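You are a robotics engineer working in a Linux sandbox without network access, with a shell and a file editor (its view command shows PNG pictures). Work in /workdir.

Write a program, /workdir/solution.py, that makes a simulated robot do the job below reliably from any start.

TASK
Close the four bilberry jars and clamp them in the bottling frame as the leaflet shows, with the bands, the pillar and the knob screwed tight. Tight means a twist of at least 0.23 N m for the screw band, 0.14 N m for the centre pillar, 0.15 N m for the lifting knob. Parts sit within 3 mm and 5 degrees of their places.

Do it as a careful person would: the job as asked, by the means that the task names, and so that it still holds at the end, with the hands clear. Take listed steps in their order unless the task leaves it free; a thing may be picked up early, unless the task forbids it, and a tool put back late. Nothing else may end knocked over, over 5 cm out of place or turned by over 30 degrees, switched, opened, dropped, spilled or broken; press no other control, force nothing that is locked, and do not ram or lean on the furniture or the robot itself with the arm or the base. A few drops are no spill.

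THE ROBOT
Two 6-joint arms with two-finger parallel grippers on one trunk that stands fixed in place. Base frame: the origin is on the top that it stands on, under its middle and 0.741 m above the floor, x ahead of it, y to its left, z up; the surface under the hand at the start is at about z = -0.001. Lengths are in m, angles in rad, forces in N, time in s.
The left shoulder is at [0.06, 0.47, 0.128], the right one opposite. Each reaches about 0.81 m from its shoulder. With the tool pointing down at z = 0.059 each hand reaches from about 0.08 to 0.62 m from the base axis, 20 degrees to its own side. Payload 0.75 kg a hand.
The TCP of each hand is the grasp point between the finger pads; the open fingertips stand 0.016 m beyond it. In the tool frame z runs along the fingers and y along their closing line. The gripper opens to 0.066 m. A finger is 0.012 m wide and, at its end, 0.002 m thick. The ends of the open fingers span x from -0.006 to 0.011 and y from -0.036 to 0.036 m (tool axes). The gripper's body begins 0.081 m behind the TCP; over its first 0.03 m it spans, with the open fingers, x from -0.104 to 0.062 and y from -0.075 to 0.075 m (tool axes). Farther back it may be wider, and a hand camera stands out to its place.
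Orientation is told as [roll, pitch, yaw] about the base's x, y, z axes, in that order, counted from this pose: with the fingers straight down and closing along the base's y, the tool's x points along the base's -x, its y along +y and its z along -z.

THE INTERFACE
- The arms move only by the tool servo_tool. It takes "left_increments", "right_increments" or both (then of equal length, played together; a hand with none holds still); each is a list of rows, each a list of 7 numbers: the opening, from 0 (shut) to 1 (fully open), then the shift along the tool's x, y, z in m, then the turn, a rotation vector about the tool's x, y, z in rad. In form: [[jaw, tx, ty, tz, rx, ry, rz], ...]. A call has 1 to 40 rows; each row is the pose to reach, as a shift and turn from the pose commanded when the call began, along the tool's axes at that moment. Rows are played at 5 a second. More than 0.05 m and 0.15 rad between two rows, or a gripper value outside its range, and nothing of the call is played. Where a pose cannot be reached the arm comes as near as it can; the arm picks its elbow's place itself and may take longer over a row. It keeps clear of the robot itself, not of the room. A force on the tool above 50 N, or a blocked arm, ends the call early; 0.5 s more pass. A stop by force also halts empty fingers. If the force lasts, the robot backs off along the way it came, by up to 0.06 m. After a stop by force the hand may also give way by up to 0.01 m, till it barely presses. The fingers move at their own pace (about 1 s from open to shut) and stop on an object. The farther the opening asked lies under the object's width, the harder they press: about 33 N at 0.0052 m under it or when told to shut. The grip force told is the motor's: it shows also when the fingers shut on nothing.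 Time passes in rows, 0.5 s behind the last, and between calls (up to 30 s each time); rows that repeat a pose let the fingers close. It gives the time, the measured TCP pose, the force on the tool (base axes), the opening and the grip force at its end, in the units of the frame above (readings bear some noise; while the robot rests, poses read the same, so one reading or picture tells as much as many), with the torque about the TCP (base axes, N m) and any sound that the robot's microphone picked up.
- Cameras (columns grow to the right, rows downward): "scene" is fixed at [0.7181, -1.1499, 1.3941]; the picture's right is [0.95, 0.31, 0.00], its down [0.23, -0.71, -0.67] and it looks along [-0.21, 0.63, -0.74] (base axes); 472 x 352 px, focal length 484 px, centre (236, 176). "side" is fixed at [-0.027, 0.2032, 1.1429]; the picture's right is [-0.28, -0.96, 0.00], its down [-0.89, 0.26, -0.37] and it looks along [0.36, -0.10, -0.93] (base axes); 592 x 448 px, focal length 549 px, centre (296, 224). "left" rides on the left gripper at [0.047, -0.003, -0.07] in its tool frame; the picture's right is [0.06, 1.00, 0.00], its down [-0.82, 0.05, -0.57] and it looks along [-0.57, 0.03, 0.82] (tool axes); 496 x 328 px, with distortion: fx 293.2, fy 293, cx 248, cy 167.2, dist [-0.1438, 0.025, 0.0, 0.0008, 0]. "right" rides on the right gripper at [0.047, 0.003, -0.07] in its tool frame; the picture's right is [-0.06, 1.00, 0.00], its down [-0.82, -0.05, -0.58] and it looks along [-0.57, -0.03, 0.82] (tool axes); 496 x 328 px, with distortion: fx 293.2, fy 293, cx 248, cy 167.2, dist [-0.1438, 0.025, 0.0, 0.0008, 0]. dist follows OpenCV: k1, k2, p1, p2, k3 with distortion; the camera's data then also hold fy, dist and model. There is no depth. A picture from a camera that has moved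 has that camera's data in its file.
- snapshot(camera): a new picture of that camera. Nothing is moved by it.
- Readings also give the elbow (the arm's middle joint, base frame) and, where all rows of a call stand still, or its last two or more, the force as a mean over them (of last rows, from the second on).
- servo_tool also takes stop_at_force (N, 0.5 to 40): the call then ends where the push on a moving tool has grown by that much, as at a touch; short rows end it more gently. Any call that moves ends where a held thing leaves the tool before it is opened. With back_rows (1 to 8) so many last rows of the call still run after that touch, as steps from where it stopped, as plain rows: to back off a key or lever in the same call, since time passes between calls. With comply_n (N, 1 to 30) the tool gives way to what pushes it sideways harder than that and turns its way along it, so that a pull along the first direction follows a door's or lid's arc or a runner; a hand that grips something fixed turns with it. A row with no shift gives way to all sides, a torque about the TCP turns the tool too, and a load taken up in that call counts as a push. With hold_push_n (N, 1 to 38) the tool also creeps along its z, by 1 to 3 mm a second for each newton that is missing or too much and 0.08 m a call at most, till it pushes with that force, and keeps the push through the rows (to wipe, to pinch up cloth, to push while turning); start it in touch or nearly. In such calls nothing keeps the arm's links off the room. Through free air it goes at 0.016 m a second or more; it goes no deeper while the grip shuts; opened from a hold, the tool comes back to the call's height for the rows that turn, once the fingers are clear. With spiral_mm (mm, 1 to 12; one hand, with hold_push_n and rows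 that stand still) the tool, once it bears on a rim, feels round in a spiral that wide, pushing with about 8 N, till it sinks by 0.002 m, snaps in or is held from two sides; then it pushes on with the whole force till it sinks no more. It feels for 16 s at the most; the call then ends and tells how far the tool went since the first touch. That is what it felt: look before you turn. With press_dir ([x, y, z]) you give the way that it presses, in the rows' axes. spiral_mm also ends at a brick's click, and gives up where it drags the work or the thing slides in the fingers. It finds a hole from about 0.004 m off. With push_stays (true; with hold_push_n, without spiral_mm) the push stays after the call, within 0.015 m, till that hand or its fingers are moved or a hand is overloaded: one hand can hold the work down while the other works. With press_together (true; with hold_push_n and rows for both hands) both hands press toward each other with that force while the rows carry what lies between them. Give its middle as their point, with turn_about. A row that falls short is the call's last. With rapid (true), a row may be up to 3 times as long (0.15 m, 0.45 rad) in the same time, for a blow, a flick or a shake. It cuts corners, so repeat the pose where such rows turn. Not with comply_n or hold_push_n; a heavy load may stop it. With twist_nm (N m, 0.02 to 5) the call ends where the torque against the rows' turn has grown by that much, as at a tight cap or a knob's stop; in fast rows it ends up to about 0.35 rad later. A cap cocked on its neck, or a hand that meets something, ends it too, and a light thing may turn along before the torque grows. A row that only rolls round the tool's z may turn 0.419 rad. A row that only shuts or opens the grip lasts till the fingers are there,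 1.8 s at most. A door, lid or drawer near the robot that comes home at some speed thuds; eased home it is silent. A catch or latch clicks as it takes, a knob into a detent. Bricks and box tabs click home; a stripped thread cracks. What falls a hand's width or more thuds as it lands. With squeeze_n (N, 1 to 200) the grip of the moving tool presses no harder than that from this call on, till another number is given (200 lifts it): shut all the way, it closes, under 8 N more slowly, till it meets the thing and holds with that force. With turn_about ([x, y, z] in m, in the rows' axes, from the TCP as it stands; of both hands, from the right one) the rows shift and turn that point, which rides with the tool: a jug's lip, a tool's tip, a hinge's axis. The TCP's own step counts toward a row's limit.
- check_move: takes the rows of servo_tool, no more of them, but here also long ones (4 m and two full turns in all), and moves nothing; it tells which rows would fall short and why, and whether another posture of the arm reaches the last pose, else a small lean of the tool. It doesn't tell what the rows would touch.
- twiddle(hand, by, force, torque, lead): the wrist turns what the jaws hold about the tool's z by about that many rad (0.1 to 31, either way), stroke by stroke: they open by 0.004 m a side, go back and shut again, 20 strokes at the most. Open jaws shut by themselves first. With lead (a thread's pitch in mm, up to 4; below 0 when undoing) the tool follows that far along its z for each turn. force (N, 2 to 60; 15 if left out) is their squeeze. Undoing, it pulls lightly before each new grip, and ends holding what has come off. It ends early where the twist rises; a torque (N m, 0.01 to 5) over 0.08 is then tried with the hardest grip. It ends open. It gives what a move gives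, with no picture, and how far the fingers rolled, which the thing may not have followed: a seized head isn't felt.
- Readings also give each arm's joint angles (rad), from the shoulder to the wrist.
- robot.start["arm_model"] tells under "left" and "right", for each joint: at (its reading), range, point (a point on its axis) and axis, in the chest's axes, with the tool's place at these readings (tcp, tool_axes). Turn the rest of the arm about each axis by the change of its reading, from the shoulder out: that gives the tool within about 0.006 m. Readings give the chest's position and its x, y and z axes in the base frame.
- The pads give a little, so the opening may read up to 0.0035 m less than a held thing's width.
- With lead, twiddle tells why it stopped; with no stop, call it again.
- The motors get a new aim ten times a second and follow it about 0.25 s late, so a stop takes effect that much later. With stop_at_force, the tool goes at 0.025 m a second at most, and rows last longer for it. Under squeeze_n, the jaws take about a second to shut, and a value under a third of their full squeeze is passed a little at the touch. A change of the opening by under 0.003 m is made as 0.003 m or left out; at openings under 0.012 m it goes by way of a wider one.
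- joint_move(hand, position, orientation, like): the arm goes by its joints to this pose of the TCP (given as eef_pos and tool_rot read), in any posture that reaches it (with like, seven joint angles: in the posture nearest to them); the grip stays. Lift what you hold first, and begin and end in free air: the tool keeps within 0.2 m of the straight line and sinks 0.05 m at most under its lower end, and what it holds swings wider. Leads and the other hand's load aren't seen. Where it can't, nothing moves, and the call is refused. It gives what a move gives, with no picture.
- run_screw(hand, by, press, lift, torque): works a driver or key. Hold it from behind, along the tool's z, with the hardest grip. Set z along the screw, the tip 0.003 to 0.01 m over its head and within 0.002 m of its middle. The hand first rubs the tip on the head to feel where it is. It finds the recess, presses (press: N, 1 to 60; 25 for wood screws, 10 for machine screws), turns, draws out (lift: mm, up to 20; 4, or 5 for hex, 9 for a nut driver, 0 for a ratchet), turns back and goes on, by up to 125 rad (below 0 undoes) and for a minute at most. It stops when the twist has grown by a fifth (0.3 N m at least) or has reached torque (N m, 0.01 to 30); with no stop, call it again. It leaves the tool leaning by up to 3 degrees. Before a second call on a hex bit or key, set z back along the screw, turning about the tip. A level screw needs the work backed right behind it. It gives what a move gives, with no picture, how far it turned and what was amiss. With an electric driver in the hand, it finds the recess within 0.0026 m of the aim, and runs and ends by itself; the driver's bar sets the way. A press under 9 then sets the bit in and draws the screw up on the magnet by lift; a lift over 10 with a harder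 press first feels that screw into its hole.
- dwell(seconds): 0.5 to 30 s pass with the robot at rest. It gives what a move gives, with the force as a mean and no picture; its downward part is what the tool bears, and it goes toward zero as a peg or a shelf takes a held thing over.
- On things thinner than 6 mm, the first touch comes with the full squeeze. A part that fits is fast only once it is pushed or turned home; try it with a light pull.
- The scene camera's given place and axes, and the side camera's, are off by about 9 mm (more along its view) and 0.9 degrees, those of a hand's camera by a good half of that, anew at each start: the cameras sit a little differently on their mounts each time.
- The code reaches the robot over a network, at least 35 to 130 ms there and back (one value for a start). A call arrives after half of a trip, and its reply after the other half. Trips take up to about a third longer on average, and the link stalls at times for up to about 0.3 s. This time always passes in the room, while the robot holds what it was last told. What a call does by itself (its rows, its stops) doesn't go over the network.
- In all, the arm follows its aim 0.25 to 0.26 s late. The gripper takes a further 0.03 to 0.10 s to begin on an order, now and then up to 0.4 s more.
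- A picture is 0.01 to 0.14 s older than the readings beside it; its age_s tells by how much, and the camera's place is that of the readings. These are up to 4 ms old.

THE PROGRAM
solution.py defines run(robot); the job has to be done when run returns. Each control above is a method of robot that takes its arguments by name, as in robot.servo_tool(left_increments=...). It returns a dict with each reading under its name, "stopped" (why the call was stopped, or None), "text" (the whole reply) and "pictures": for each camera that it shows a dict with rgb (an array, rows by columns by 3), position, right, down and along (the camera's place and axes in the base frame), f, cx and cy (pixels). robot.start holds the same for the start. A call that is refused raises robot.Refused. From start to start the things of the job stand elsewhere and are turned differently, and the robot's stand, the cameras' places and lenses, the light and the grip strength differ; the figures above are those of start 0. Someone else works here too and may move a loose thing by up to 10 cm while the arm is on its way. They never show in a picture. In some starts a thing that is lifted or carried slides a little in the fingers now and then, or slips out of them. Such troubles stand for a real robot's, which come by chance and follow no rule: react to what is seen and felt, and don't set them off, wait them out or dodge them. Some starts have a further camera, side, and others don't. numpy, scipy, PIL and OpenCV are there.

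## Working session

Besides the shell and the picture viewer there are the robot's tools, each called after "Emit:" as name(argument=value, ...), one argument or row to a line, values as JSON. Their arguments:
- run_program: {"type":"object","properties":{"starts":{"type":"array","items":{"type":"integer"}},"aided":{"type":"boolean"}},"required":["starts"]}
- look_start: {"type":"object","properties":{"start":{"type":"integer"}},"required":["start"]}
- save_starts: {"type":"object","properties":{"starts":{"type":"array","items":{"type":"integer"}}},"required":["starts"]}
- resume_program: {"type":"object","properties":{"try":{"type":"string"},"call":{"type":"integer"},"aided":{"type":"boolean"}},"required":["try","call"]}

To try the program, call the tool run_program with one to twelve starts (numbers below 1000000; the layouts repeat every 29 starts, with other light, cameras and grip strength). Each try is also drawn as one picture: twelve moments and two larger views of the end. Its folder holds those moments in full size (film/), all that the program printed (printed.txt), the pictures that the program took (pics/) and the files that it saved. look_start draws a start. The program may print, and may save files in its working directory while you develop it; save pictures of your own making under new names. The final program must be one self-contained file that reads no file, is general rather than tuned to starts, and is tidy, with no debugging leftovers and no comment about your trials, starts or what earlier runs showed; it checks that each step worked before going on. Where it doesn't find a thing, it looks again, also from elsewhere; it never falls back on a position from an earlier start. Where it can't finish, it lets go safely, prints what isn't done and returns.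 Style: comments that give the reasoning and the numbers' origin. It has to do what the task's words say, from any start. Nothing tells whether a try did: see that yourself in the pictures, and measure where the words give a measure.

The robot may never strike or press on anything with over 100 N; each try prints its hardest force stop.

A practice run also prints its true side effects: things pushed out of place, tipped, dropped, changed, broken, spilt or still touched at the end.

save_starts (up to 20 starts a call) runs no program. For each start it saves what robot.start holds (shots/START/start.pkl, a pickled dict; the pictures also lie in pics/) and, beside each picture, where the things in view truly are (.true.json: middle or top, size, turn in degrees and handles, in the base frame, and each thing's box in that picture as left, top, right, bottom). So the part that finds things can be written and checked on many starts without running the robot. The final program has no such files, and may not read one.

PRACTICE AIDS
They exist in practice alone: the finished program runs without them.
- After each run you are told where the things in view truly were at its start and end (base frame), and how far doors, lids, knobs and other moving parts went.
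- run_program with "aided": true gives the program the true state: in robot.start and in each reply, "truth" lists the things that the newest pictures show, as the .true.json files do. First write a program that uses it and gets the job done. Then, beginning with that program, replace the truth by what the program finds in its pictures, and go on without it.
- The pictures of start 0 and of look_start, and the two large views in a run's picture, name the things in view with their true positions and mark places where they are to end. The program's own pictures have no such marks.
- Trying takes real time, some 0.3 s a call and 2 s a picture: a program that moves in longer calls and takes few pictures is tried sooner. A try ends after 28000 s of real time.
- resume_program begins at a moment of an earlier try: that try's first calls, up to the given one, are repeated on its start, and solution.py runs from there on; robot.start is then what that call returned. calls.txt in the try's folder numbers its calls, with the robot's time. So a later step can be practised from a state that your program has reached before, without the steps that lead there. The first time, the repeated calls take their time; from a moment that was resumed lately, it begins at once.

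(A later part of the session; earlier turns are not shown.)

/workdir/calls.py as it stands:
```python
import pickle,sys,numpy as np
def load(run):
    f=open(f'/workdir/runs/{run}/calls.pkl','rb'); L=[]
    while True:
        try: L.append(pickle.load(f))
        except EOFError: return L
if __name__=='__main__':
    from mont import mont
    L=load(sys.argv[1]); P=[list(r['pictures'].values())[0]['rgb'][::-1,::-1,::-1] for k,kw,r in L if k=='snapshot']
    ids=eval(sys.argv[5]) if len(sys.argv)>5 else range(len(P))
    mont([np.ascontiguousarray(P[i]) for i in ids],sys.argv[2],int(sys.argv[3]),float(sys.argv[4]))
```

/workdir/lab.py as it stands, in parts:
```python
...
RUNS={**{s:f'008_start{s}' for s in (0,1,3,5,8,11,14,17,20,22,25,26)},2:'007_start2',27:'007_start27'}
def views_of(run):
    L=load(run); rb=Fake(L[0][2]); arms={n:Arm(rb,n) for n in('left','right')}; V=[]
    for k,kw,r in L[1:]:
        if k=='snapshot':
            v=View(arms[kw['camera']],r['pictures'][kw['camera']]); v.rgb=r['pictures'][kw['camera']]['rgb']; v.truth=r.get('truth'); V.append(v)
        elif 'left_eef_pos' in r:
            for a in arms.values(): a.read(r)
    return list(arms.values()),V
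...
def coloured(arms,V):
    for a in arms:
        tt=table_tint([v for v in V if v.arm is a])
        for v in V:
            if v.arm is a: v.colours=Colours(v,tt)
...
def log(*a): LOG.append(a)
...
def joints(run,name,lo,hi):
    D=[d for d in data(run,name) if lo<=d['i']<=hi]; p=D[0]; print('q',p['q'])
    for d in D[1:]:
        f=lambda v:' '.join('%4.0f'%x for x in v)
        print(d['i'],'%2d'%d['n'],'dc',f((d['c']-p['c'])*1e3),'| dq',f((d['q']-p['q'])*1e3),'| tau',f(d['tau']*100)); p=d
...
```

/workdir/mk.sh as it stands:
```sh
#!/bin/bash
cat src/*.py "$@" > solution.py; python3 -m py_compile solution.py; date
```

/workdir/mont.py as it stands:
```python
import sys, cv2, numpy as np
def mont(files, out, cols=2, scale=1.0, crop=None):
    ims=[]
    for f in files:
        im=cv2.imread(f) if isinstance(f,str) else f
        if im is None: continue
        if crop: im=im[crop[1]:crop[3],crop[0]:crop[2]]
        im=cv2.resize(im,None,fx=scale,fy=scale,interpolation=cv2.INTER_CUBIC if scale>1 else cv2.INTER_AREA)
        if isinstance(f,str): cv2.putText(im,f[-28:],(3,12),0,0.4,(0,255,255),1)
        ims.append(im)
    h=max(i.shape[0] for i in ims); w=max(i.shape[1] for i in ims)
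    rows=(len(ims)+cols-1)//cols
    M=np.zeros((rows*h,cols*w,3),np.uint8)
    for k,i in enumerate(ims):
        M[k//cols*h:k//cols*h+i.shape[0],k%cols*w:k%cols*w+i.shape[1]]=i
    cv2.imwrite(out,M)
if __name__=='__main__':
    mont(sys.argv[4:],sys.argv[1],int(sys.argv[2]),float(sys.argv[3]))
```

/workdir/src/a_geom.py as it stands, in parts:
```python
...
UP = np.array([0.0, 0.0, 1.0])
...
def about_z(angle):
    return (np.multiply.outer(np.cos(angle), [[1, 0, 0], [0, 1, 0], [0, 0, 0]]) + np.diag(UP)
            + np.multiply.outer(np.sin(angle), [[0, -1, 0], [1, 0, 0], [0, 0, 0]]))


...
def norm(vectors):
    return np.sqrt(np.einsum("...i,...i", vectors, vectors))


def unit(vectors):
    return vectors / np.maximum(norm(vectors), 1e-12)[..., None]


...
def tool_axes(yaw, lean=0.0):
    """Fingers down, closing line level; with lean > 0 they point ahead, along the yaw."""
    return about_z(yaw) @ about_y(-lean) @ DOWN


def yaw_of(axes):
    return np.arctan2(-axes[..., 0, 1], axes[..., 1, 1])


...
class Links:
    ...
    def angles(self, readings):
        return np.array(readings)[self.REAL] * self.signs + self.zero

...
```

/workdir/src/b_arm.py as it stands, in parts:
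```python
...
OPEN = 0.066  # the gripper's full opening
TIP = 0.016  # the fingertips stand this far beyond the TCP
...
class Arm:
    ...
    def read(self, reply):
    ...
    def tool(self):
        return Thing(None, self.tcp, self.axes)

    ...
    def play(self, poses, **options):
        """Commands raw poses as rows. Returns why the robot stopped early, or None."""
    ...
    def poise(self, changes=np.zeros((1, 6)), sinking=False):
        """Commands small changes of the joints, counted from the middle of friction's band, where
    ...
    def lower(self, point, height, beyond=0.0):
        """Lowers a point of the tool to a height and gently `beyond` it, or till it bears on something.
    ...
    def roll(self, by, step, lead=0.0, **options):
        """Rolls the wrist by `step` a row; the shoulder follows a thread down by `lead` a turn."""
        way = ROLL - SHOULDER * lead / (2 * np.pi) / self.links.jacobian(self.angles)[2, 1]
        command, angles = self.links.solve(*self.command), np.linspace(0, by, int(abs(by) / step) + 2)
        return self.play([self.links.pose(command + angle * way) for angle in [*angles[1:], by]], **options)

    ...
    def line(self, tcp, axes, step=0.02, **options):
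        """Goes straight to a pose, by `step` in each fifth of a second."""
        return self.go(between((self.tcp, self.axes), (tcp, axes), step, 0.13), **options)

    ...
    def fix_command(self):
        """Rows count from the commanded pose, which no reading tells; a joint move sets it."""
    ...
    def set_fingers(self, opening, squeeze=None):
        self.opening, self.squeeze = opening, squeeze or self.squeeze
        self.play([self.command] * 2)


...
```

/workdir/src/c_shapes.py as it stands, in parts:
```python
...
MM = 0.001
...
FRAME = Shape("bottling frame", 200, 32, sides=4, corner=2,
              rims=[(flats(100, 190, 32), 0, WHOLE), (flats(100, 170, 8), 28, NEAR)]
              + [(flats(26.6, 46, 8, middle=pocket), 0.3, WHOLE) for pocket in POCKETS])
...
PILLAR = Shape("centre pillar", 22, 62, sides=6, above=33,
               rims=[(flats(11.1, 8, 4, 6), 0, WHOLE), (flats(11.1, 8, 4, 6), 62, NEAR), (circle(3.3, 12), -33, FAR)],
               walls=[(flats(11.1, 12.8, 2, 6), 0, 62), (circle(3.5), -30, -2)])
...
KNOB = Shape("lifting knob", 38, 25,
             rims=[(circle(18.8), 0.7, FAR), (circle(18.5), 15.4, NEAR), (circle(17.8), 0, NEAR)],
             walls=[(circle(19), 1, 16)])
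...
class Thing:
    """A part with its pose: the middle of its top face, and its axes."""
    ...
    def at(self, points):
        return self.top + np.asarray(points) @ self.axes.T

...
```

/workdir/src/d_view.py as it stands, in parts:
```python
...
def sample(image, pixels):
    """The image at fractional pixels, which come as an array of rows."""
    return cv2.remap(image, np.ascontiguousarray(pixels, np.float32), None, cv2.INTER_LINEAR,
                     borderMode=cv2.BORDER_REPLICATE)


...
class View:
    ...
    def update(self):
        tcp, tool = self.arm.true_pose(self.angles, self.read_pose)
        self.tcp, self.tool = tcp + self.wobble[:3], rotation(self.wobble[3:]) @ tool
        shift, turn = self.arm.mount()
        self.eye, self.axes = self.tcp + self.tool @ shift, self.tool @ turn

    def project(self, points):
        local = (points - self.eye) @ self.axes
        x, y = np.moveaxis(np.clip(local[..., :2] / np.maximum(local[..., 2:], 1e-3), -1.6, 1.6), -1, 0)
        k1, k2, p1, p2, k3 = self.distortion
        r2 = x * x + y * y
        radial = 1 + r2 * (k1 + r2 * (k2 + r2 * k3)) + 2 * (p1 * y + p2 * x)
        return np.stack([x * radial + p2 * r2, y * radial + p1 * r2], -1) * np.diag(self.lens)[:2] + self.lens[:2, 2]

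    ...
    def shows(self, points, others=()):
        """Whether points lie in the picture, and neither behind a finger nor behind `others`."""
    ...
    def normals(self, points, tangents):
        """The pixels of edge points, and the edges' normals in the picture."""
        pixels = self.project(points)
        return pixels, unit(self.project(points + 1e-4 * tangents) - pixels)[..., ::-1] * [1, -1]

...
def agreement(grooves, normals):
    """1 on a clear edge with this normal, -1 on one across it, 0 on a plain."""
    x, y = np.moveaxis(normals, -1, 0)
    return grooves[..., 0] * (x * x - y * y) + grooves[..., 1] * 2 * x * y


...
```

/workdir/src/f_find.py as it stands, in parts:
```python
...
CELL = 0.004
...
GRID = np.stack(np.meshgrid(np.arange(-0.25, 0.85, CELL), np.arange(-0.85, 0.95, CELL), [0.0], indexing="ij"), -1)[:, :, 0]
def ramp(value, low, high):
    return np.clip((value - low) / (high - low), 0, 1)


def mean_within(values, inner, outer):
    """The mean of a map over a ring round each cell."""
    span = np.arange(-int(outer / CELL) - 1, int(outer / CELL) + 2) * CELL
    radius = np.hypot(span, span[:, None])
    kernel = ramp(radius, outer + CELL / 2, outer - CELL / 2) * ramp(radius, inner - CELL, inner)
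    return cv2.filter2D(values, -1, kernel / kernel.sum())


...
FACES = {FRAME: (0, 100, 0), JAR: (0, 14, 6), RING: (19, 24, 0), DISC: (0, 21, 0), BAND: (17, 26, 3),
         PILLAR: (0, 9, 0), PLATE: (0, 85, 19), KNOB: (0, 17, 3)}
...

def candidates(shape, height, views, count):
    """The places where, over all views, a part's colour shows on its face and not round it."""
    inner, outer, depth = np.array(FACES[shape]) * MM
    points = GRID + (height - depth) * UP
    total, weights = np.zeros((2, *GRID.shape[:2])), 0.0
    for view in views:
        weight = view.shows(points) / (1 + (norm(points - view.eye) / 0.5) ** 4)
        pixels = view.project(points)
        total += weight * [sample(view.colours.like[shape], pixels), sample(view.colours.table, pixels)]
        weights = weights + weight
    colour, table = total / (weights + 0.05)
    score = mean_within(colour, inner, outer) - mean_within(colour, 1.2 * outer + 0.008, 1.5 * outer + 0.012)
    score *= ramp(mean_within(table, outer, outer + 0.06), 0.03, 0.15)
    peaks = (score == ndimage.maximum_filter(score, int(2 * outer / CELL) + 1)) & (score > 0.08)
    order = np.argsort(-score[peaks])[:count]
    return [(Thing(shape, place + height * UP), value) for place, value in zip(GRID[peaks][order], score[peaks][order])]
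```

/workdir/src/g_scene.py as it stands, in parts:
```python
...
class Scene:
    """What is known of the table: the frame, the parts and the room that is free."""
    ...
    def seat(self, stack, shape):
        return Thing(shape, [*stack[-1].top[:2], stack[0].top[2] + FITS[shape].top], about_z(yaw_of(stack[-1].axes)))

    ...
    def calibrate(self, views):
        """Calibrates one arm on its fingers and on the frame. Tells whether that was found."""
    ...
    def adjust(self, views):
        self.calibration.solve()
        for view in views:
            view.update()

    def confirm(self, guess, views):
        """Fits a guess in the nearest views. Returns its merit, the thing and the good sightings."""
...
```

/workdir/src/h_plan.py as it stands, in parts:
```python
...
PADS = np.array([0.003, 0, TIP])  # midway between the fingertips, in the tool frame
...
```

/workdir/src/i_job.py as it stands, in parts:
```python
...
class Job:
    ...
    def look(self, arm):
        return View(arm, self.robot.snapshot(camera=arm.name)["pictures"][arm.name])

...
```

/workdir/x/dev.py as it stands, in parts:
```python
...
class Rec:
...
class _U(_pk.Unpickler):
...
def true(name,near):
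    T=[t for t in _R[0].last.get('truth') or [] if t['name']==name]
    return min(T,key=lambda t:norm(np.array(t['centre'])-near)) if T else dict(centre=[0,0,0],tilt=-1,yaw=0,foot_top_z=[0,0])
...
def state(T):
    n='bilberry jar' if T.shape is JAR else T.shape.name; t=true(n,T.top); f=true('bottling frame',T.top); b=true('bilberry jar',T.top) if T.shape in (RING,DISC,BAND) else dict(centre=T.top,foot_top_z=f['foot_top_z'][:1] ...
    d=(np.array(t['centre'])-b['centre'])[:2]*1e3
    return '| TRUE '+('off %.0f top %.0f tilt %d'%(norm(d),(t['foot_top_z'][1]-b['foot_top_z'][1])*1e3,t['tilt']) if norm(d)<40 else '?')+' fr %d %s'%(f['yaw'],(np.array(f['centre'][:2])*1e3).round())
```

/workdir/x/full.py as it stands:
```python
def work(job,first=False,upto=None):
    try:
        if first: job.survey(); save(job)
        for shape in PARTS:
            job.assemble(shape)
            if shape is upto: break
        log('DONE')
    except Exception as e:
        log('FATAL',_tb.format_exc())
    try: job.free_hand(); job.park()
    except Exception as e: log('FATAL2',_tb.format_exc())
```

```bash
cd /workdir && python3 - <<'E'
from lab import *
joints('037_start2','left',684,700)
L=load('037_start2')
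for i in range(684,701): print(i,np.array(L[i][2]['left_eef_pos'])*1e3,end=' ')
print()
L=load('037_start7')
for i in range(258,276):
    k,kw,r=L[i]
    print(i,k,len(kw.get('right_increments',[])),(np.array(r.get('right_eef_pos',[0]))*1e3).round(),r.get('right_gripper_width'),r.get('right_grasp_force'),r.get('stopped'),[ (t['centre'],t['tilt']) for t in (r.get('truth') or []) if t['name']=='sealing ring' and not 0.4<t['centre'][0] and t['centre'][2]<.08 or t['name']=='sealing ring' and t['centre'][2]>.1])
E
grep -E '^2(59|6[0-9])' runs/037_start7/log.txt | cut -c1-200
```

```text
q [-0.9   0.94  0.67  0.05  1.54 -0.08]
685  3 dc    0    5   -0   -0   -0    0 | dq   -0   -0    0    0   -2   -0 | tau   -6 -282 -171   12   27    1
686  2 dc   -0   -2    0    0    0   -0 | dq    0    0    0    0    0    0 | tau    1 -282 -113    9    5   -2
687 28 dc    0    2   -0   -0   -0 2650 | dq   -1    9   -8   -4   10 2641 | tau  -13 -246 -114    9   33   -9
688  2 dc   -0  -24    0    0    0   -0 | dq   -0    0   -0    1    0    3 | tau  -43  -44  -45    4   19   -8
689  2 dc    0    0    0    0    0    0 | dq   -1   -1    3    1   -3   -1 | tau    9   71   24   -5   21    3
690 15 dc    0    0    0    0    0 -5236 | dq    0    2   -3    2   -2 -5231 | tau   54  126  -47   -8   18   -1
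691  2 dc    0    0    0    0    0    0 | dq   -1   -0    1   -1   -3   -1 | tau  -10   56  -66    1   21   -3
692  2 dc    0   19   -0   -0   -0    0 | dq   -0   -4    9   -1   -8   -1 | tau  -33 -414 -336   -0   24   -3
693 40 dc    0    3   -0   -0   -0 3955 | dq    2   10  -10    0   14 3948 | tau   45 -337 -249  -11   34   -7
694 14 dc    0    1   -0   -0   -0 1285 | dq    1   -1    6   -3   -9 1288 | tau   18 -442 -318   14   27   -4
695  2 dc   -0  -32    0    0    0   -0 | dq   -0    3   -5    1    5    7 | tau -104  130    8    9  -24   -5
696  2 dc    0    0    0    0    0    0 | dq    0   -1    1    0   -0    0 | tau   22  110   20   -1  -18    1
697  2 dc  -10  -21  -15   20   14  -10 | dq  -10  -18  -10   23   14   -8 | tau   25  216    4   -6   22    4
698 15 dc    0    0   -0    0    0 -5236 | dq    0   -8    9    1  -12 -5238 | tau  -16  225  -12   -0   14    4
699  2 dc    0    0    0    0    0    0 | dq   -0    3   -5    0    9    0 | tau  -45  177   53    5    8   -3
700  2 dc    3   19  -12   -1   -4    0 | dq    0   -2    3   -0  -12   -0 | tau   -7   45   82    5   19   -1
684 [405.7  47.   98.3] 685 [405.9  46.7  98.3] 686 [405.9  46.7  98.3] 687 [404.6  46.3  96. ] 688 [404.6  46.3  95.9] 689 [404.6  46.2  95.9] 690 [405.6  45.9  95.5] 691 [405.4  45.4  95.3] 692 [404.9  45.3  94.6] 693 [405.2  46.8  92.3] 694 [405.4  46.2  91.2] 695 [405.4  46.1  91.2] 696 [405.5  46.3  91.2] 697 [404.7  45.6 104.5] 698 [405.3  45.3 106.2] 699 [404.7  45.9 106.2] 700 [406.   44.5 106.3] 
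258 servo_tool 2 [ 298. -191.   25.] 0.0525 0.0 None [([0.296, -0.19, 0.025], 0)]
259 servo_tool 2 [ 298. -191.   25.] 0.0451 2.0 None [([0.296, -0.19, 0.025], 0)]
260 servo_tool 10 [ 296. -189.   74.] 0.0444 0.1 None [([0.295, -0.189, 0.074], 0)]
261 servo_tool 26 [114.  89.  47.] 0.0444 0.3 None [([0.112, 0.089, 0.048], 0)]
262 servo_tool 4 [114.  90.  31.] 0.0444 0.3 None [([0.112, 0.09, 0.033], 1)]
263 servo_tool 4 [114.  88.  23.] 0.0444 0.0 None [([0.112, 0.088, 0.024], 1)]
264 servo_tool 5 [112.  86.  14.] 0.0444 0.4 None [([0.11, 0.086, 0.015], 0)]
265 servo_tool 3 [112.  86.  13.] 0.0448 0.6 None [([0.111, 0.087, 0.012], 0)]
266 servo_tool 3 [112.  86.  13.] 0.0444 0.5 None [([0.111, 0.087, 0.011], 0)]
267 servo_tool 3 [112.  86.  13.] 0.0444 0.5 None [([0.111, 0.087, 0.011], 0)]
268 servo_tool 2 [112.  86.  15.] 0.0448 0.8 None [([0.11, 0.086, 0.012], 0)]
269 servo_tool 2 [112.  87.  15.] 0.0658 0.1 None [([0.101, 0.092, 0.012], 1)]
270 servo_tool 4 [112.  85.  41.] 0.0658 0.2 None [([0.101, 0.09, 0.038], 1)]
271 servo_tool 3 [98. 63. 54.] 0.0658 0.1 None [([0.088, 0.068, 0.052], 1)]
272 servo_tool 34 [ 260. -471.  296.] 0.0658 0.1 None [([0.257, -0.462, 0.291], 7)]
273 servo_tool 0 [ 260. -471.  296.] 0.0658 0.0 None [([0.257, -0.462, 0.291], 7)]
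274 snapshot 0 [0.] None None None [([0.257, -0.462, 0.291], 7)]
275 servo_tool 0 [ 260. -471.  296.] 0.0658 0.0 None [([0.257, -0.462, 0.291], 7)]
259   shut [-0.69  0.75  2.25] [-0. -0.  0.] 0.0451 2
263     centre [-0.42 -1.64]
264     lower 8.112 -0.436 0.3771
265     lower 2.5 -1.232 1.327
266     lower 2.5 -1.232 1.451
267     lower 2.5 -1.232 4.99
267   pose [-2.2   1.   12.82] tilt [7. 3.] F [-1. -6.  6.] w 0.0444
267   pose [-2.2   1.   12.82] tilt [7. 3.] F [-1. -6.  6.] w 0.0444
```

```bash
cd /workdir && grep -l "slipped\|left the tool" runs/*/log.txt | tr '\n' ' '; python3 - <<'E'
from lab import *
L=load('037_start7')
for i in range(272,282):
    k,kw,r=L[i]
    print(i,k,r.get('time'),len(kw.get('right_increments',[])),[ (t['centre'],t['tilt']) for t in (r.get('truth') or []) if t['name']=='sealing ring' and t['centre'][1]<-.3])
import re
for run in sorted(glob.glob('runs/03[4-7]*')):
    T=open(run+'/log.txt').read()
    if 'slipped' not in T: continue
    L=load(run[5:]); off=int(T[:4]) if L[0][2].get('time')!=0 else 0
    for m in re.finditer(r'(\d+) TROUBLE the (.*) slipped',T):
        n=int(m[1])-off; print(run,m[0])
        for i in range(n-2,n+1):
            k,kw,r=L[i]; a='left' if 'left_increments' in kw else 'right'; p=np.array(r[a+'_eef_pos'])
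            t=min([t for t in r['truth'] if m[2] in t['name']],key=lambda t:norm((np.array(t['centre'])-p)[:2]))
            print('  ',i,r['time'],len(kw[a+'_increments']),(p*1e3).round(),r[a+'_gripper_width'],r[a+'_grasp_force'],(r['stopped'] or '')[:40],t['centre'],t['tilt'],[l for l in r['text'].split('\n') if 'sound' in l or 'hear' in l])
E
```

```text
runs/009_start1/log.txt runs/010_start5/log.txt runs/012_start0/log.txt runs/013_start0/log.txt runs/015_start0/log.txt runs/016_start0/log.txt runs/017_start0/log.txt runs/018_start0/log.txt runs/019_start0/log.txt runs/020_start0/log.txt runs/021_start1/log.txt runs/028_start1/log.txt runs/032_start1/log.txt runs/034_start1/log.txt runs/034_start2/log.txt runs/034_start7/log.txt runs/035_start2/log.txt runs/036_start2/log.txt runs/037_start1/log.txt runs/037_start7/log.txt 272 servo_tool 473.6 34 [([0.257, -0.462, 0.291], 7)]
273 servo_tool 478.5 0 [([0.257, -0.462, 0.291], 7)]
274 snapshot None 0 [([0.257, -0.462, 0.291], 7)]
275 servo_tool 483.2 0 [([0.257, -0.462, 0.291], 7)]
276 snapshot None 0 [([0.257, -0.462, 0.291], 7)]
277 servo_tool 485.9 0 [([0.257, -0.462, 0.291], 8)]
278 snapshot None 0 [([0.257, -0.462, 0.291], 8)]
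279 servo_tool 489.6 0 [([0.257, -0.462, 0.291], 9)]
280 snapshot None 0 [([0.257, -0.462, 0.29], 9)]
281 servo_tool 498.0 0 [([0.223, -0.478, 0.001], 0)]
runs/037_start1 59 TROUBLE the jar slipped
   57 94.9 2 [511. 389.  59.] 0.0661 0.1  [0.509, 0.389, 0.036] 0 []
   58 96.2 2 [511. 389.  59.] 0.0517 23.3  [0.509, 0.389, 0.036] 0 []
   59 99.5 10 [511. 392. 108.] 0.0 16.9 stopped in row 10 (left hand): the held  [0.501, 0.387, 0.036] 0 []
runs/037_start1 90 TROUBLE the jar slipped
   88 148.6 5 [294.  41.  92.] 0.0454 22.3  [0.3, 0.05, 0.051] 0 []
   89 149.8 3 [294.  41.  92.] 0.0454 22.5  [0.3, 0.05, 0.05] 0 []
   90 151.4 5 [295.  39.  84.] 0.0454 23.0  [0.3, 0.048, 0.043] 0 []
runs/037_start7 91 TROUBLE the jar slipped
   89 148.9 2 [482.  18.  50.] 0.0514 27.5  [0.488, 0.013, 0.039] 0 []
   90 151.5 10 [483.  19.  96.] 0.0528 0.1  [0.481, 0.024, 0.039] 0 []
   91 152.7 15 [483.  20. 100.] 0.0364 27.8 stopped in row 1 (left hand): the held t [0.485, 0.026, 0.042] 0 []
```

```bash
cd /workdir && cat >> lab.py <<'E'
def show(*a): pass
SURVEYS=sorted(set(RUNS.values()))+['037_start13','037_start7']
def surveyed(run):
    arms,V=views_of(run); V=V[:22] if run>='030' else V; coloured(arms,V); sc=Scene(arms); f=f'/tmp/cal_{run}.pkl'
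    if os.path.exists(f): E,W,sc.calibration.table,top,ax=pickle.load(open(f,'rb')); sc.frame=Thing(FRAME,top,ax)
    else:
        for a in arms: assert sc.calibrate([v for v in V if v.arm is a])
        sc.adjust(V); E=[a.errors for a in arms]; W=[v.wobble for v in V]; pickle.dump((E,W,sc.table,sc.frame.top,sc.frame.axes),open(f,'wb'))
    for a,e in zip(arms,E): a.errors=e
    for v,w in zip(V,W): v.wobble=w; v.update()
    return sc,arms,V
E
cat > /tmp/a.py <<'E'
from lab import *
def outline(views,h):
    pts=GRID+h*UP; t=np.zeros(GRID.shape[:2],bool)
    for v in views: t|=v.shows(pts)&(sample(v.colours.table,v.project(pts))>.5)
    lab_,n=ndimage.label(ndimage.binary_opening(t,iterations=3)); big=lab_==np.bincount(lab_[lab_>0]).argmax()
    return t,cv2.fillConvexPoly(np.zeros(t.shape,'u1'),cv2.convexHull(np.argwhere(big)[:,::-1].astype('i4')),1)>0
def uprights(views,h,mask):
    pts=GRID[mask]+h*UP; tot=0; W=0
    for v in views:
        g=cv2.GaussianBlur(v.grooves,(0,0),1.2); side=unit(np.cross(pts-v.eye,UP)); s=0; w=0
        for r,zs in ((12,(15,30,45,58)),(3.7,(70,80,90))):
            for z in zs:
                P=pts+z*MM*UP+np.array([-r,r])[:,None,None]*MM*side; px,n=v.normals(P,UP); ok=v.shows(P[0])
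                s=s+ok*agreement(sample(g,px.reshape(-1,2,2)[:32000]).reshape(-1,2) if 0 else np.stack([ndimage.map_coordinates(g[...,k],[px[...,1],px[...,0]],order=1) for k in(0,1)],-1),n).mean(0); w=w+ok
        k=norm((pts-v.eye)[:,:2])/norm(pts-v.eye)/(1+(norm(pts-v.eye)/.5)**4); tot=tot+k*s/7; W=W+k*w/7
    o=np.zeros(mask.shape); o[mask]=tot/(W+.3); return o
ims=[]
for run in SURVEYS:
    sc,arms,V=surveyed(run); t,m=outline(V,sc.table); m=ndimage.binary_erosion(m,iterations=5); t0=time.time(); u=uprights(V,sc.table,m); t1=time.time()-t0
    pk=(u==ndimage.maximum_filter(u,7))&(u>.03); o=np.argsort(-u[pk])[:6]; G=[Thing(PILLAR,p+(sc.table+PILLAR.height)*UP) for p in GRID[pk][o]]
    M=[sc.confirm(g,V)[0] for g in G]; b=int(np.argmax(M))
    C=[c for c in candidates(PILLAR,sc.table+PILLAR.height,V,300) if m[tuple(np.round((c[0].top-GRID[0,0])[:2]/CELL).astype(int))]]; rk=[i for i,c in enumerate(C) if norm(c[0].top-G[b].top)<.012]
    print(run,'%.1fs'%t1,u[pk][o],np.array(M),(G[b].top[:2]*1e3).round(),'colour rank',rk[:1],flush=True)
    ims.append(np.dstack([t*90,m*60+np.clip(u*800,0,195),np.clip(u*1000,0,255)]).astype('u1')[::-1,::-1].copy())
mont(ims,'/tmp/m.jpg',4,.8)
E
python3 - < /tmp/a.py
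```

```text
007_start2 3.7s [0.27 0.19 0.16 0.16 0.16 0.16] [0.73 0.3  0.   0.   0.   0.  ] [350. 234.] colour rank [0]
007_start27 3.5s [0.21 0.17 0.17 0.16 0.15 0.15] [0.72 0.   0.   0.   0.   0.  ] [402. 182.] colour rank [0]
008_start0 3.3s [0.22 0.2  0.15 0.15 0.13 0.13] [0.74 0.   0.   0.   0.   0.  ] [334. 222.] colour rank [0]
008_start1 3.7s [0.28 0.22 0.21 0.19 0.19 0.17] [0.   0.   0.76 0.   0.   0.  ] [458. 122.] colour rank [0]
008_start11 3.6s [0.24 0.19 0.18 0.17 0.17 0.17] [0.67 0.   0.   0.   0.   0.  ] [330. 202.] colour rank [0]
008_start14 3.6s [0.28 0.27 0.23 0.21 0.19 0.18] [0.69 0.   0.   0.   0.   0.  ] [474. 202.] colour rank [0]
008_start17 4.1s [0.28 0.22 0.2  0.19 0.17 0.16] [0.74 0.   0.   0.   0.   0.  ] [378. 318.] colour rank [0]
008_start20 3.7s [0.28 0.28 0.2  0.2  0.2  0.17] [0.73 0.   0.   0.   0.   0.  ] [438. 238.] colour rank [0]
008_start22 3.8s [0.18 0.16 0.16 0.15 0.15 0.14] [0.   0.   0.   0.   0.66 0.  ] [558. 106.] colour rank []
008_start25 4.0s [0.28 0.22 0.19 0.18 0.15 0.15] [0.73 0.   0.   0.   0.   0.  ] [370. 214.] colour rank [0]
008_start26 4.0s [0.27 0.23 0.18 0.18 0.15 0.14] [0.75 0.   0.   0.   0.   0.  ] [386. 206.] colour rank [0]
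008_start3 3.7s [0.27 0.25 0.2  0.18 0.18 0.16] [0.59 0.   0.   0.   0.   0.  ] [346. 162.] colour rank [1]
008_start5 3.6s [0.28 0.22 0.19 0.18 0.17 0.17] [0.72 0.   0.   0.   0.   0.  ] [378. 258.] colour rank [0]
008_start8 3.9s [0.24 0.17 0.16 0.16 0.15 0.13] [0.74 0.   0.   0.   0.   0.  ] [458. 282.] colour rank [9]
037_start13 3.8s [0.29 0.23 0.19 0.19 0.19 0.18] [0. 0. 0. 0. 0. 0.] [ 546. -202.] colour rank [113]
037_start7 3.8s [0.26 0.23 0.22 0.2  0.2  0.17] [0.72 0.   0.   0.   0.4  0.4 ] [474. 190.] colour rank [0]
```

View /tmp/m.jpg

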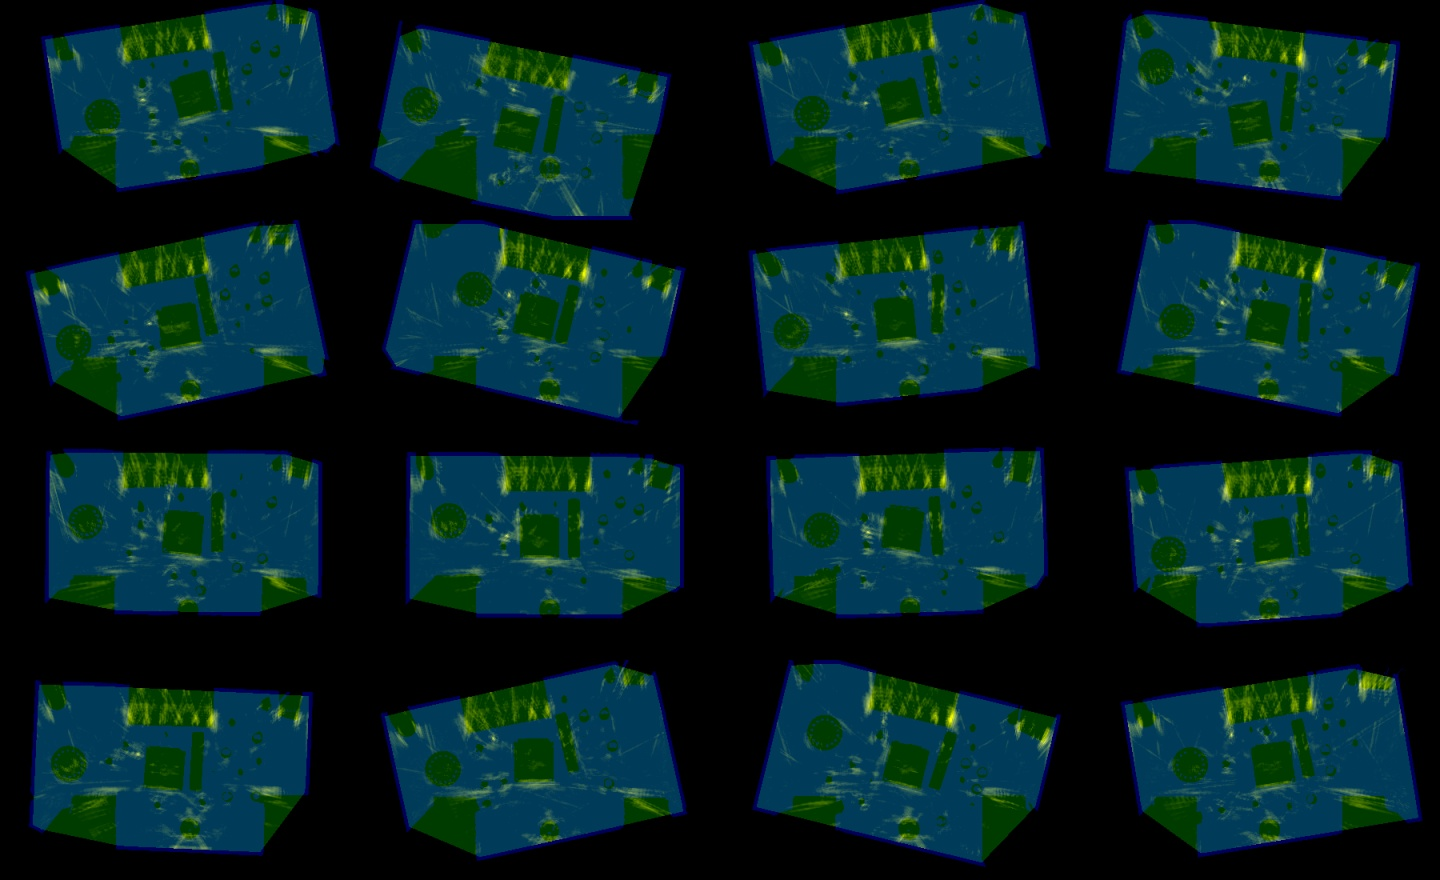

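```bash
cd /workdir && cat ed.py && python3 - <<'E'
from ed import *
s=open('src/f_find.py').read()
s=s[:s.index('def candidates')]+'''def bare_table(height, views):
    """The cells that some view shows as bare table."""
    points = GRID + height * UP
    return np.any([view.shows(points) & (sample(cv2.erode(view.colours.table, np.ones((3, 3))), view.project(points)) > 0.5)
                   for view in views], 0)


def table_top(bare):
    """The cells that lie 2 cm or more inside the table's edge, which is convex."""
    patches = ndimage.label(ndimage.binary_opening(bare, iterations=3))[0]
    cells = np.argwhere(patches == np.bincount(patches[patches > 0]).argmax())[:, ::-1].astype(np.int32)
    return ndimage.binary_erosion(cv2.fillConvexPoly(np.zeros(bare.shape, np.uint8), cv2.convexHull(cells), 1), iterations=5)


def pillar_edges(view, tops):
    """How clearly the upright edges of a pillar's shank and stud show, were its top at these points."""
    grooves, aside = cv2.GaussianBlur(view.grooves, (0, 0), 1.2), unit(np.cross(tops - view.eye, UP))
    edges = (view.normals(tops + (side * radius * aside + rise * UP) * MM, UP)
             for radius, rise in ((12, -40), (12, -22), (12, -6), (3.7, 12), (3.7, 24)) for side in (1, -1))
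    return np.mean([agreement(sample(grooves, pixels), normals) for pixels, normals in edges], 0)


def candidates(shape, height, views, count, where=True):
    """The places where, over all views, a part's colour shows on its face and not round it."""
    inner, outer, depth = np.array(FACES[shape]) * MM
    points = GRID + (height - depth) * UP
    weights = np.array([view.shows(points) / (1 + (norm(points - view.eye) / 0.5) ** 4) for view in views])

    def mean(maps, doubt):
        return sum(weight * values for weight, values in zip(weights, maps)) / (weights.sum(0) + doubt)

    colour = mean((sample(view.colours.like[shape], view.project(points)) for view in views), 0.05)
    score = mean_within(colour, inner, outer)
    if shape is PILLAR:  # its flanks mirror the table and the leaflet may lie behind its top, so edges decide
        score = (score + 0.5) * mean((pillar_edges(view, points) for view in views), 0.3)
    else:
        table = mean((sample(view.colours.table, view.project(points)) for view in views), 0.05)
        score -= mean_within(colour, 1.2 * outer + 0.008, 1.5 * outer + 0.012)
        score *= ramp(mean_within(table, outer, outer + 0.06), 0.03, 0.15)
    peaks = (score == ndimage.maximum_filter(score, int(2 * outer / CELL) + 1)) & (score > 0.08) & where
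    order = np.argsort(-score[peaks])[:count]
    return [(Thing(shape, place + height * UP), value) for place, value in zip(GRID[peaks][order], score[peaks][order])]


'''
open('src/f_find.py','w').write(s)
E
cat > /tmp/a.py <<'E'
from lab import *
for run in SURVEYS:
    sc,arms,V=surveyed(run); t=bare_table(sc.table,V); m=table_top(t)&(mean_within(t*1.,.015,.03)>.5); t0=time.time()
    C=candidates(PILLAR,sc.table+PILLAR.height,V,8,m); t1=time.time()-t0
    M=[sc.confirm(g,V)[0] for g,_ in C]; b=int(np.argmax(M))
    print(run,'%.1fs'%t1,np.array([c[1] for c in C]),np.array(M),(C[b][0].top[:2]*1e3).round(),flush=True)
E
python3 - < /tmp/a.py
```

```text
def sub(f,a,b,n=1):
    import glob
    f=f if '/' in f else glob.glob('/workdir/src/'+f+'*.py')[0]
    s=open(f).read(); assert a in s,(f,a); open(f,'w').write(s.replace(a,b,n))
def between(f,a,b,new):
    import glob
    f=f if '/' in f else glob.glob('/workdir/src/'+f+'*.py')[0]
    s=open(f).read(); i=s.index(a); j=s.index(b,i) if b else len(s); open(f,'w').write(s[:i]+new+s[j:])
007_start2 3.1s [0.43 0.18 0.16 0.14 0.14 0.12 0.12 0.11] [0.73 0.   0.   0.   0.   0.   0.   0.  ] [350. 234.]
007_start27 3.0s [0.3  0.17 0.17 0.17 0.15 0.15 0.14 0.13] [0.72 0.   0.   0.   0.   0.   0.   0.  ] [402. 182.]
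008_start0 2.7s [0.37 0.18 0.17 0.16 0.16 0.15 0.14 0.11] [0.74 0.   0.   0.   0.   0.   0.   0.  ] [334. 222.]
008_start1 2.8s [0.34 0.2  0.19 0.16 0.15 0.14 0.14 0.13] [0.76 0.   0.   0.   0.   0.   0.   0.  ] [458. 122.]
008_start11 2.8s [0.36 0.13 0.12 0.12 0.12 0.12 0.12 0.11] [0.67 0.   0.   0.   0.   0.   0.32 0.  ] [330. 202.]
008_start14 2.8s [0.48 0.23 0.23 0.18 0.18 0.18 0.18 0.18] [0.69 0.   0.   0.   0.   0.   0.   0.  ] [474. 202.]
008_start17 2.7s [0.44 0.18 0.17 0.15 0.15 0.14 0.13 0.12] [0.74 0.   0.   0.   0.   0.   0.   0.  ] [378. 318.]
008_start20 2.8s [0.48 0.23 0.17 0.16 0.16 0.16 0.15 0.15] [0.73 0.   0.   0.   0.   0.   0.   0.  ] [438. 238.]
008_start22 2.8s [0.23 0.18 0.16 0.15 0.14 0.14 0.14 0.12] [0.66 0.   0.   0.   0.   0.   0.   0.  ] [558. 106.]
008_start25 2.7s [0.47 0.21 0.2  0.18 0.18 0.15 0.15 0.15] [0.73 0.   0.   0.   0.   0.   0.   0.  ] [370. 214.]
008_start26 2.7s [0.44 0.18 0.15 0.15 0.14 0.13 0.13 0.13] [0.75 0.   0.   0.   0.   0.   0.   0.  ] [386. 206.]
008_start3 2.7s [0.34 0.27 0.19 0.19 0.18 0.16 0.14 0.14] [0.59 0.   0.   0.   0.   0.   0.   0.  ] [346. 162.]
008_start5 2.7s [0.45 0.17 0.13 0.12 0.12 0.11 0.11 0.11] [0.72 0.   0.   0.   0.   0.   0.   0.  ] [378. 258.]
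008_start8 2.7s [0.4  0.19 0.16 0.14 0.13 0.12 0.12 0.11] [0.74 0.   0.   0.   0.   0.   0.   0.  ] [458. 282.]
037_start13 2.9s [0.33 0.26 0.25 0.2  0.2  0.2  0.19 0.16] [0.   0.   0.54 0.   0.   0.   0.   0.  ] [546. 130.]
037_start7 2.7s [0.4  0.22 0.2  0.17 0.17 0.16 0.15 0.15] [0.72 0.47 0.   0.   0.   0.   0.   0.  ] [478. 190.]
```

```bash
cd /workdir; grep -il crack runs/*/log.txt; ls runs/037_start2 runs/037_start7 | tr '\n' ' '; grep -E '^ ?(94[0-9]|95[0-9]|96[0-2]) ' runs/037_start2/log.txt | cut -c1-150 | grep -v centre; grep -E 'stroke' runs/037_start2/log.txt | tail -13 | cut -c1-110
```

```text
runs/037_start2: calls.pkl calls.txt film film.png job1049.pkl job108.pkl job139.pkl job167.pkl job215.pkl job264.pkl job317.pkl job367.pkl job393.pkl job417.pkl job443.pkl job48.pkl job489.pkl job535.pkl job586.pkl job636.pkl job704.pkl job77.pkl job868.pkl job906.pkl log.txt pics printed.txt seen solution.py  runs/037_start7: calls.pkl calls.txt film film.png job130.pkl job159.pkl job190.pkl job246.pkl job274.pkl job330.pkl job360.pkl job396.pkl job447.pkl job449.pkl job451.pkl job455.pkl job48.pkl job79.pkl job95.pkl log.txt pics printed.txt seen solution.py 941   shut [-0.19 -0.54 -0.09] [ 0.  2. -1.] 0.0383 17.3
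944 SEE 140 held lifting knob sup 0.65 seen 0.88 d [ 4.54  0.55 -1.07] [  -2.35 -276.8    -0.66]
944 SEE 141 frame bottling frame sup 0.63 seen 0.32 d [ 0.92 -0.33  0.23] [ 0.06 -0.13  0.47]
944 SEE 142 target keeper plate sup 0.63 seen 0.60 d [ 0.18 -0.59 -1.18] [0. 0. 0.]
954     lower 3.424 3.515 4.004
954   pose [ 0.79  0.29 11.02] tilt [-153. -253.] F [-0.  0.  6.] w 0.0382
954   STIR 0.004
955   pose [ 0.68  0.25 10.89] tilt [-153. -253.] F [-3. -1.  4.] w 0.0382
955   STIR 0.006
956   pose [ 0.63  0.28 10.48] tilt [-155. -252.] F [-2. -1.  6.] w 0.0382
956   STIR 0.008
957   pose [-0.25  0.28  9.76] tilt [-153. -249.] F [5. 9. 9.] w 0.0382
959   stroke 2.65 R 2.56 [-0.56  0.94  6.75] [26. 24.] [ 0.  3. -2.] 0.0382 | TRUE ? fr -75 [360. -26.]
841   stroke 15.83 R 0.94 [-0.63 -0.81 -1.24] [ 9. -5.] [-4. -8.  0.] 0.0215 | TRUE ? fr -75 [361. -23.]
847   stroke 16.88 R 0.94 [-2.08 -0.85 -1.37] [  4. -10.] [-3. -5.  1.] 0.0215 | TRUE ? fr -75 [361. -23.]
853   stroke 17.92 R 0.94 [ 0.17 -0.84 -1.86] [ 9. -7.] [4. 5. 4.] 0.0215 | TRUE ? fr -75 [361. -23.]
863   stroke 18.57 R 0.55 [-1.08 -1.17 -2.48] [  4. -12.] [5. 8. 5.] 0.0215 | TRUE ? fr -75 [361. -23.]
959   stroke 2.65 R 2.56 [-0.56  0.94  6.75] [26. 24.] [ 0.  3. -2.] 0.0382 | TRUE ? fr -75 [360. -26.]
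968   stroke 7.88 R 2.56 [-0.59  0.08  8.75] [ 3. -4.] [-5. -9.  1.] 0.0378 | TRUE ? fr -75 [360. -26.]
976   stroke 13.10 R 2.55 [-0.75 -1.11  7.46] [ 7. -4.] [1. 3. 3.] 0.038 | TRUE ? fr -75 [360. -26.]
984   stroke 18.33 R 2.56 [-0.62 -2.72  2.08] [-1. -7.] [ -8. -13.   0.] 0.0382 | TRUE ? fr -75 [360. -26.]
991   stroke 23.56 R 2.56 [-1.18 -3.8  -1.73] [ -6. -14.] [-5. -8.  1.] 0.0382 | TRUE ? fr -75 [360. -26.]
999   stroke 28.78 R 2.56 [-0.99 -3.76  9.74] [14. 11.] [4. 4. 9.] 0.0378 | TRUE ? fr -75 [360. -26.]
1007   stroke 34.01 R 2.56 [-1.16 -4.7   4.64] [ 8. -7.] [ 2.  1. 10.] 0.0377 | TRUE ? fr -75 [359. -27.]
1034   stroke 37.38 R 0.71 [-0.47 -3.17  4.97] [27. 12.] [ 8. 12. 10.] 0.0375 | TRUE ? fr -75 [360. -27.]
1044   stroke 37.48 R 0.81 [-0.47 -3.27  4.88] [26. 12.] [ 7. 10. 10.] 0.0375 | TRUE ? fr -75 [360. -27.]
```

```bash
cd /workdir && cat >> x/dev.py <<'E'
def midway(robot,run,saved,call,name):
    Rec(robot).n=call; job=_U(open('/workdir/runs/%s/job%d.pkl'%(run,saved),'rb')).load(); log('RESUMED')
    for a in job.arms: a.read(robot.start); a.command,a.command_known=a.read_pose,False
    job.busy=job.arms[name=='right']; return job,job.busy
E
cat > x/r.py <<'E'
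def run(robot):
    job,arm=midway(robot,'037_start2',906,1044,'left')
    arm.set_fingers(.05); arm.fix_command(); seat=job.scene.seat(job.scene.stacks[4],KNOB); point=np.array([0,0,TIP-.005])
    arm.lower(point,seat.top[2]-.008); arm.poise(); arm.set_fingers(0,200)
    for i in range(45):
        arm.roll(.01,.01); log('R %.3f tq %.2f'%(arm.angles[5],arm.twist),arm.force.round(),arm.width,arm.pinch,state(seat))
    arm.set_fingers(.05)
E
./mk.sh x/dev.py x/full.py x/r.py
```

```text
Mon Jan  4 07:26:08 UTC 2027
```

Emit:
resume_program(
  try="037_start2",
  call=1044,
  aided=true,
)

```text
start 2: the program ran to its end; ended at 2067 s after 62 calls; force stops 0; side effects: bottling knob is still touched; picture: runs/038_start2/film.png
truly, at the start (base frame, m): bottling frame middle [0.362, -0.022, 0.014], turned -75.0 degrees; bilberry jar middle [0.137, 0.062, 0.031], turned 15.0 degrees; sealing ring middle [0.324, -0.185, 0.017], turned -81.0 degrees; glass disc middle [0.223, -0.193, -0.003], turned -38.0 degrees; bilberry jar middle [0.421, 0.236, 0.031], turned 3.0 degrees; sealing ring middle [0.397, -0.174, 0.017], turned -81.0 degrees; glass disc middle [0.519, 0.018, -0.003], turned -141.0 degrees; bilberry jar middle [0.131, 0.181, 0.031], turned 29.0 degrees; sealing ring middle [0.47, -0.163, 0.017], turned -81.0 degrees; glass disc middle [0.149, -0.081, -0.003], turned 21.0 degrees; bilberry jar middle [0.263, 0.189, 0.031], turned 161.0 degrees; sealing ring middle [0.543, -0.151, 0.017], turned -81.0 degrees; glass disc middle [0.328, -0.292, -0.003], turned -149.0 degrees; keeper plate middle [0.26, 0.434, 0.002], turned 109.0 degrees; screw band middle [0.581, -0.427, 0.001], turned 65.0 degrees; screw band middle [0.482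, -0.476, 0.001], turned -90.0 degrees
truly, at the end (base frame, m): bottling frame middle [0.36, -0.027, 0.014], turned -75.0 degrees; bilberry jar middle [0.428, -0.066, 0.038], turned -75.0 degrees; sealing ring middle [0.428, -0.067, 0.077], turned -168.0 degrees; glass disc middle [0.291, 0.014, 0.078], turned -8.0 degrees; bilberry jar middle [0.4, 0.042, 0.038], turned -75.0 degrees; sealing ring middle [0.399, 0.042, 0.077], turned 85.0 degrees; glass disc middle [0.4, 0.042, 0.078], turned -99.0 degrees; bilberry jar middle [0.32, -0.095, 0.038], turned 15.0 degrees; sealing ring middle [0.32, -0.095, 0.077], turned -20.0 degrees; glass disc middle [0.428, -0.067, 0.078], turned -11.0 degrees; bilberry jar middle [0.291, 0.013, 0.038], turned 105.0 degrees; sealing ring middle [0.292, 0.013, 0.077], turned 23.0 degrees; glass disc middle [0.32, -0.095, 0.078], turned -120.0 degrees; keeper plate middle [0.36, -0.027, 0.099], turned 37.0 degrees; screw band middle [0.32, -0.095, 0.076], turned 117.0 degrees; screw band middle [0.428, -0.066, 0.076], turned -52.0 degrees
```

```bash
cd /workdir; cut -c1-60 runs/038_start2/log.txt | awk '{printf "%s %s %s %s; ", $3,$5,$(NF-4),$(NF-3)}'; tail -3 runs/038_start2/log.txt; grep -v ' R ' runs/038_start2/log.txt
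cat > x/r.py <<'E'
def run(robot):
    job,arm=midway(robot,'037_start7',246,269,'right')
    def st(t): r=true('sealing ring',arm.tcp); log(t,arm.tcp*1e3,r['centre'],r['tilt'],arm.width,arm.pinch,arm.force.round())
    st('0'); arm.opening=OPEN; job.look(arm)
    arm.roll(.8,.4); arm.roll(-.8,.4); st('roll')
    c=arm.command
    arm.play([(c[0],c[1]@about_z(a)) for a in (.2,-.2)*4+(0,)],rapid=True); st('rapid'); job.look(arm)
    arm.set_fingers(.040); st('shut'); arm.set_fingers(OPEN); st('open')
    tips=arm.tool.at(PADS); y=yaw_of(arm.axes)
    for lean in (.4,.7,0):
        ax=tool_axes(y,lean); arm.line(tips+.003*UP-ax@PADS,ax); st('lean'); job.look(arm)
E
./mk.sh x/dev.py x/full.py x/r.py
```

```text
1103 R 0.391 tq 0.03 [ 3. -0. -1.] 0 26 | TRUE ? fr -75 [360. -27.]
1104 R 0.403 tq 0.02 [-1. -1. -2.] 0 25.7 | TRUE ? fr -75 [360. -27.]
1105 R 0.415 tq 0.03 [ 0.  0. -0.] 0 25.9 | TRUE ? fr -75 [360. -27.]
1044 RESUMED
1047     lower 9 149.8 0
1048     lower 9 139.9 0
1049     lower 9 129.4 0
1050     lower 9 119.7 0
1051     lower 9 109 0
1052     lower 9 98.54 0
1053     lower 9 88.37 0
1054     lower 9 77.54 0
1055     lower 9 66.43 0
1056     lower 9 55.44 0
1057     lower 9 44.66 0
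1058     lower 9 32.61 0
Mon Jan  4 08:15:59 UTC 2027awk: cmd. line:1: (FILENAME=- FNR=1) fatal: attempt to access field -2
```

Emit:
resume_program(
  try="037_start7",
  call=269,
  aided=true,
)

```text
start 7: the program ran to its end; ended at 478 s after 13 calls; force stops 0; side effects: none; picture: runs/039_start7/film.png
truly, at the start (base frame, m): bottling frame middle [0.321, -0.019, 0.022], turned -82.0 degrees; bilberry jar middle [0.1, 0.241, 0.039], turned 43.0 degrees; sealing ring middle [0.296, -0.191, 0.025], turned -78.0 degrees; glass disc middle [0.427, -0.424, 0.005], turned -169.0 degrees; bilberry jar middle [0.132, 0.073, 0.039], turned 168.0 degrees; sealing ring middle [0.368, -0.175, 0.025], turned -78.0 degrees; glass disc middle [0.526, -0.36, 0.005], turned -5.0 degrees; bilberry jar middle [0.489, 0.013, 0.039], turned 20.0 degrees; sealing ring middle [0.441, -0.16, 0.025], turned -78.0 degrees; glass disc middle [0.117, -0.098, 0.005], turned 155.0 degrees; bilberry jar middle [0.33, 0.216, 0.039], turned -51.0 degrees; sealing ring middle [0.513, -0.144, 0.025], turned -78.0 degrees; glass disc middle [0.507, -0.276, 0.005], turned -94.0 degrees; keeper plate middle [0.326, 0.395, 0.01], turned 91.0 degrees; screw band middle [0.396, -0.28, 0.009], turned -77.0 degrees; screw band middle [0.152, -0.211, 0.009], turned -89.0 degrees
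truly, at the end (base frame, m): bottling frame middle [0.321, -0.019, 0.022], turned -82.0 degrees; bilberry jar middle [0.257, 0.029, 0.046], turned 8.0 degrees; sealing ring middle [0.106, 0.088, 0.001], turned -34.0 degrees; glass disc middle [0.427, -0.424, 0.005], turned -169.0 degrees; bilberry jar middle [0.384, -0.068, 0.046], turned -173.0 degrees; sealing ring middle [0.274, -0.083, 0.086], turned 74.0 degrees; glass disc middle [0.526, -0.36, 0.005], turned -5.0 degrees; bilberry jar middle [0.274, -0.083, 0.046], turned -82.0 degrees; sealing ring middle [0.441, -0.159, 0.025], turned -78.0 degrees; glass disc middle [0.117, -0.098, 0.005], turned 155.0 degrees; bilberry jar middle [0.368, 0.044, 0.046], turned -82.0 degrees; sealing ring middle [0.513, -0.143, 0.025], turned -78.0 degrees; glass disc middle [0.507, -0.276, 0.005], turned -94.0 degrees; keeper plate middle [0.326, 0.395, 0.01], turned 91.0 degrees; screw band middle [0.396, -0.28, 0.009], turned -77.0 degrees; screw band middle [0.152, -0.211, 0.009], turned -89.0 degrees
```

```bash
cd /workdir && cat runs/039*/log.txt | cut -c1-170; python3 calls.py 039_start7 /tmp/m.jpg 3 1
```

```text
269 RESUMED
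269 0 [109.37  87.99  16.7 ] [0.101, 0.092, 0.012] 1 0.0658 0 [1. 1. 0.]
272 roll [108.06  86.69  15.83] [0.1, 0.09, 0.011] 1 0.0658 0 [ 0. -2. -2.]
273 rapid [108.68  87.38  18.32] [0.101, 0.091, 0.013] 2 0.0658 0 [-1. -9. -3.]
275 shut [108.9   87.69  20.12] [0.11, 0.087, 0.011] 10 0.0385 0.1 [ -1. -10.  -2.]
276 open [108.77  88.09  18.81] [0.106, 0.088, 0.001] 0 0.0658 0.1 [ 1. 11.  0.]
277 lean [104.9   88.28  42.38] [0.106, 0.088, 0.001] 0 0.0658 0 [ 1. 12. -2.]
279 lean [102.85  83.43  36.1 ] [0.106, 0.088, 0.001] 0 0.0658 0 [-1. 10. -2.]
281 lean [108.19  90.33  35.45] [0.106, 0.088, 0.001] 0 0.0658 0 [ -2. -14.  -1.]
```

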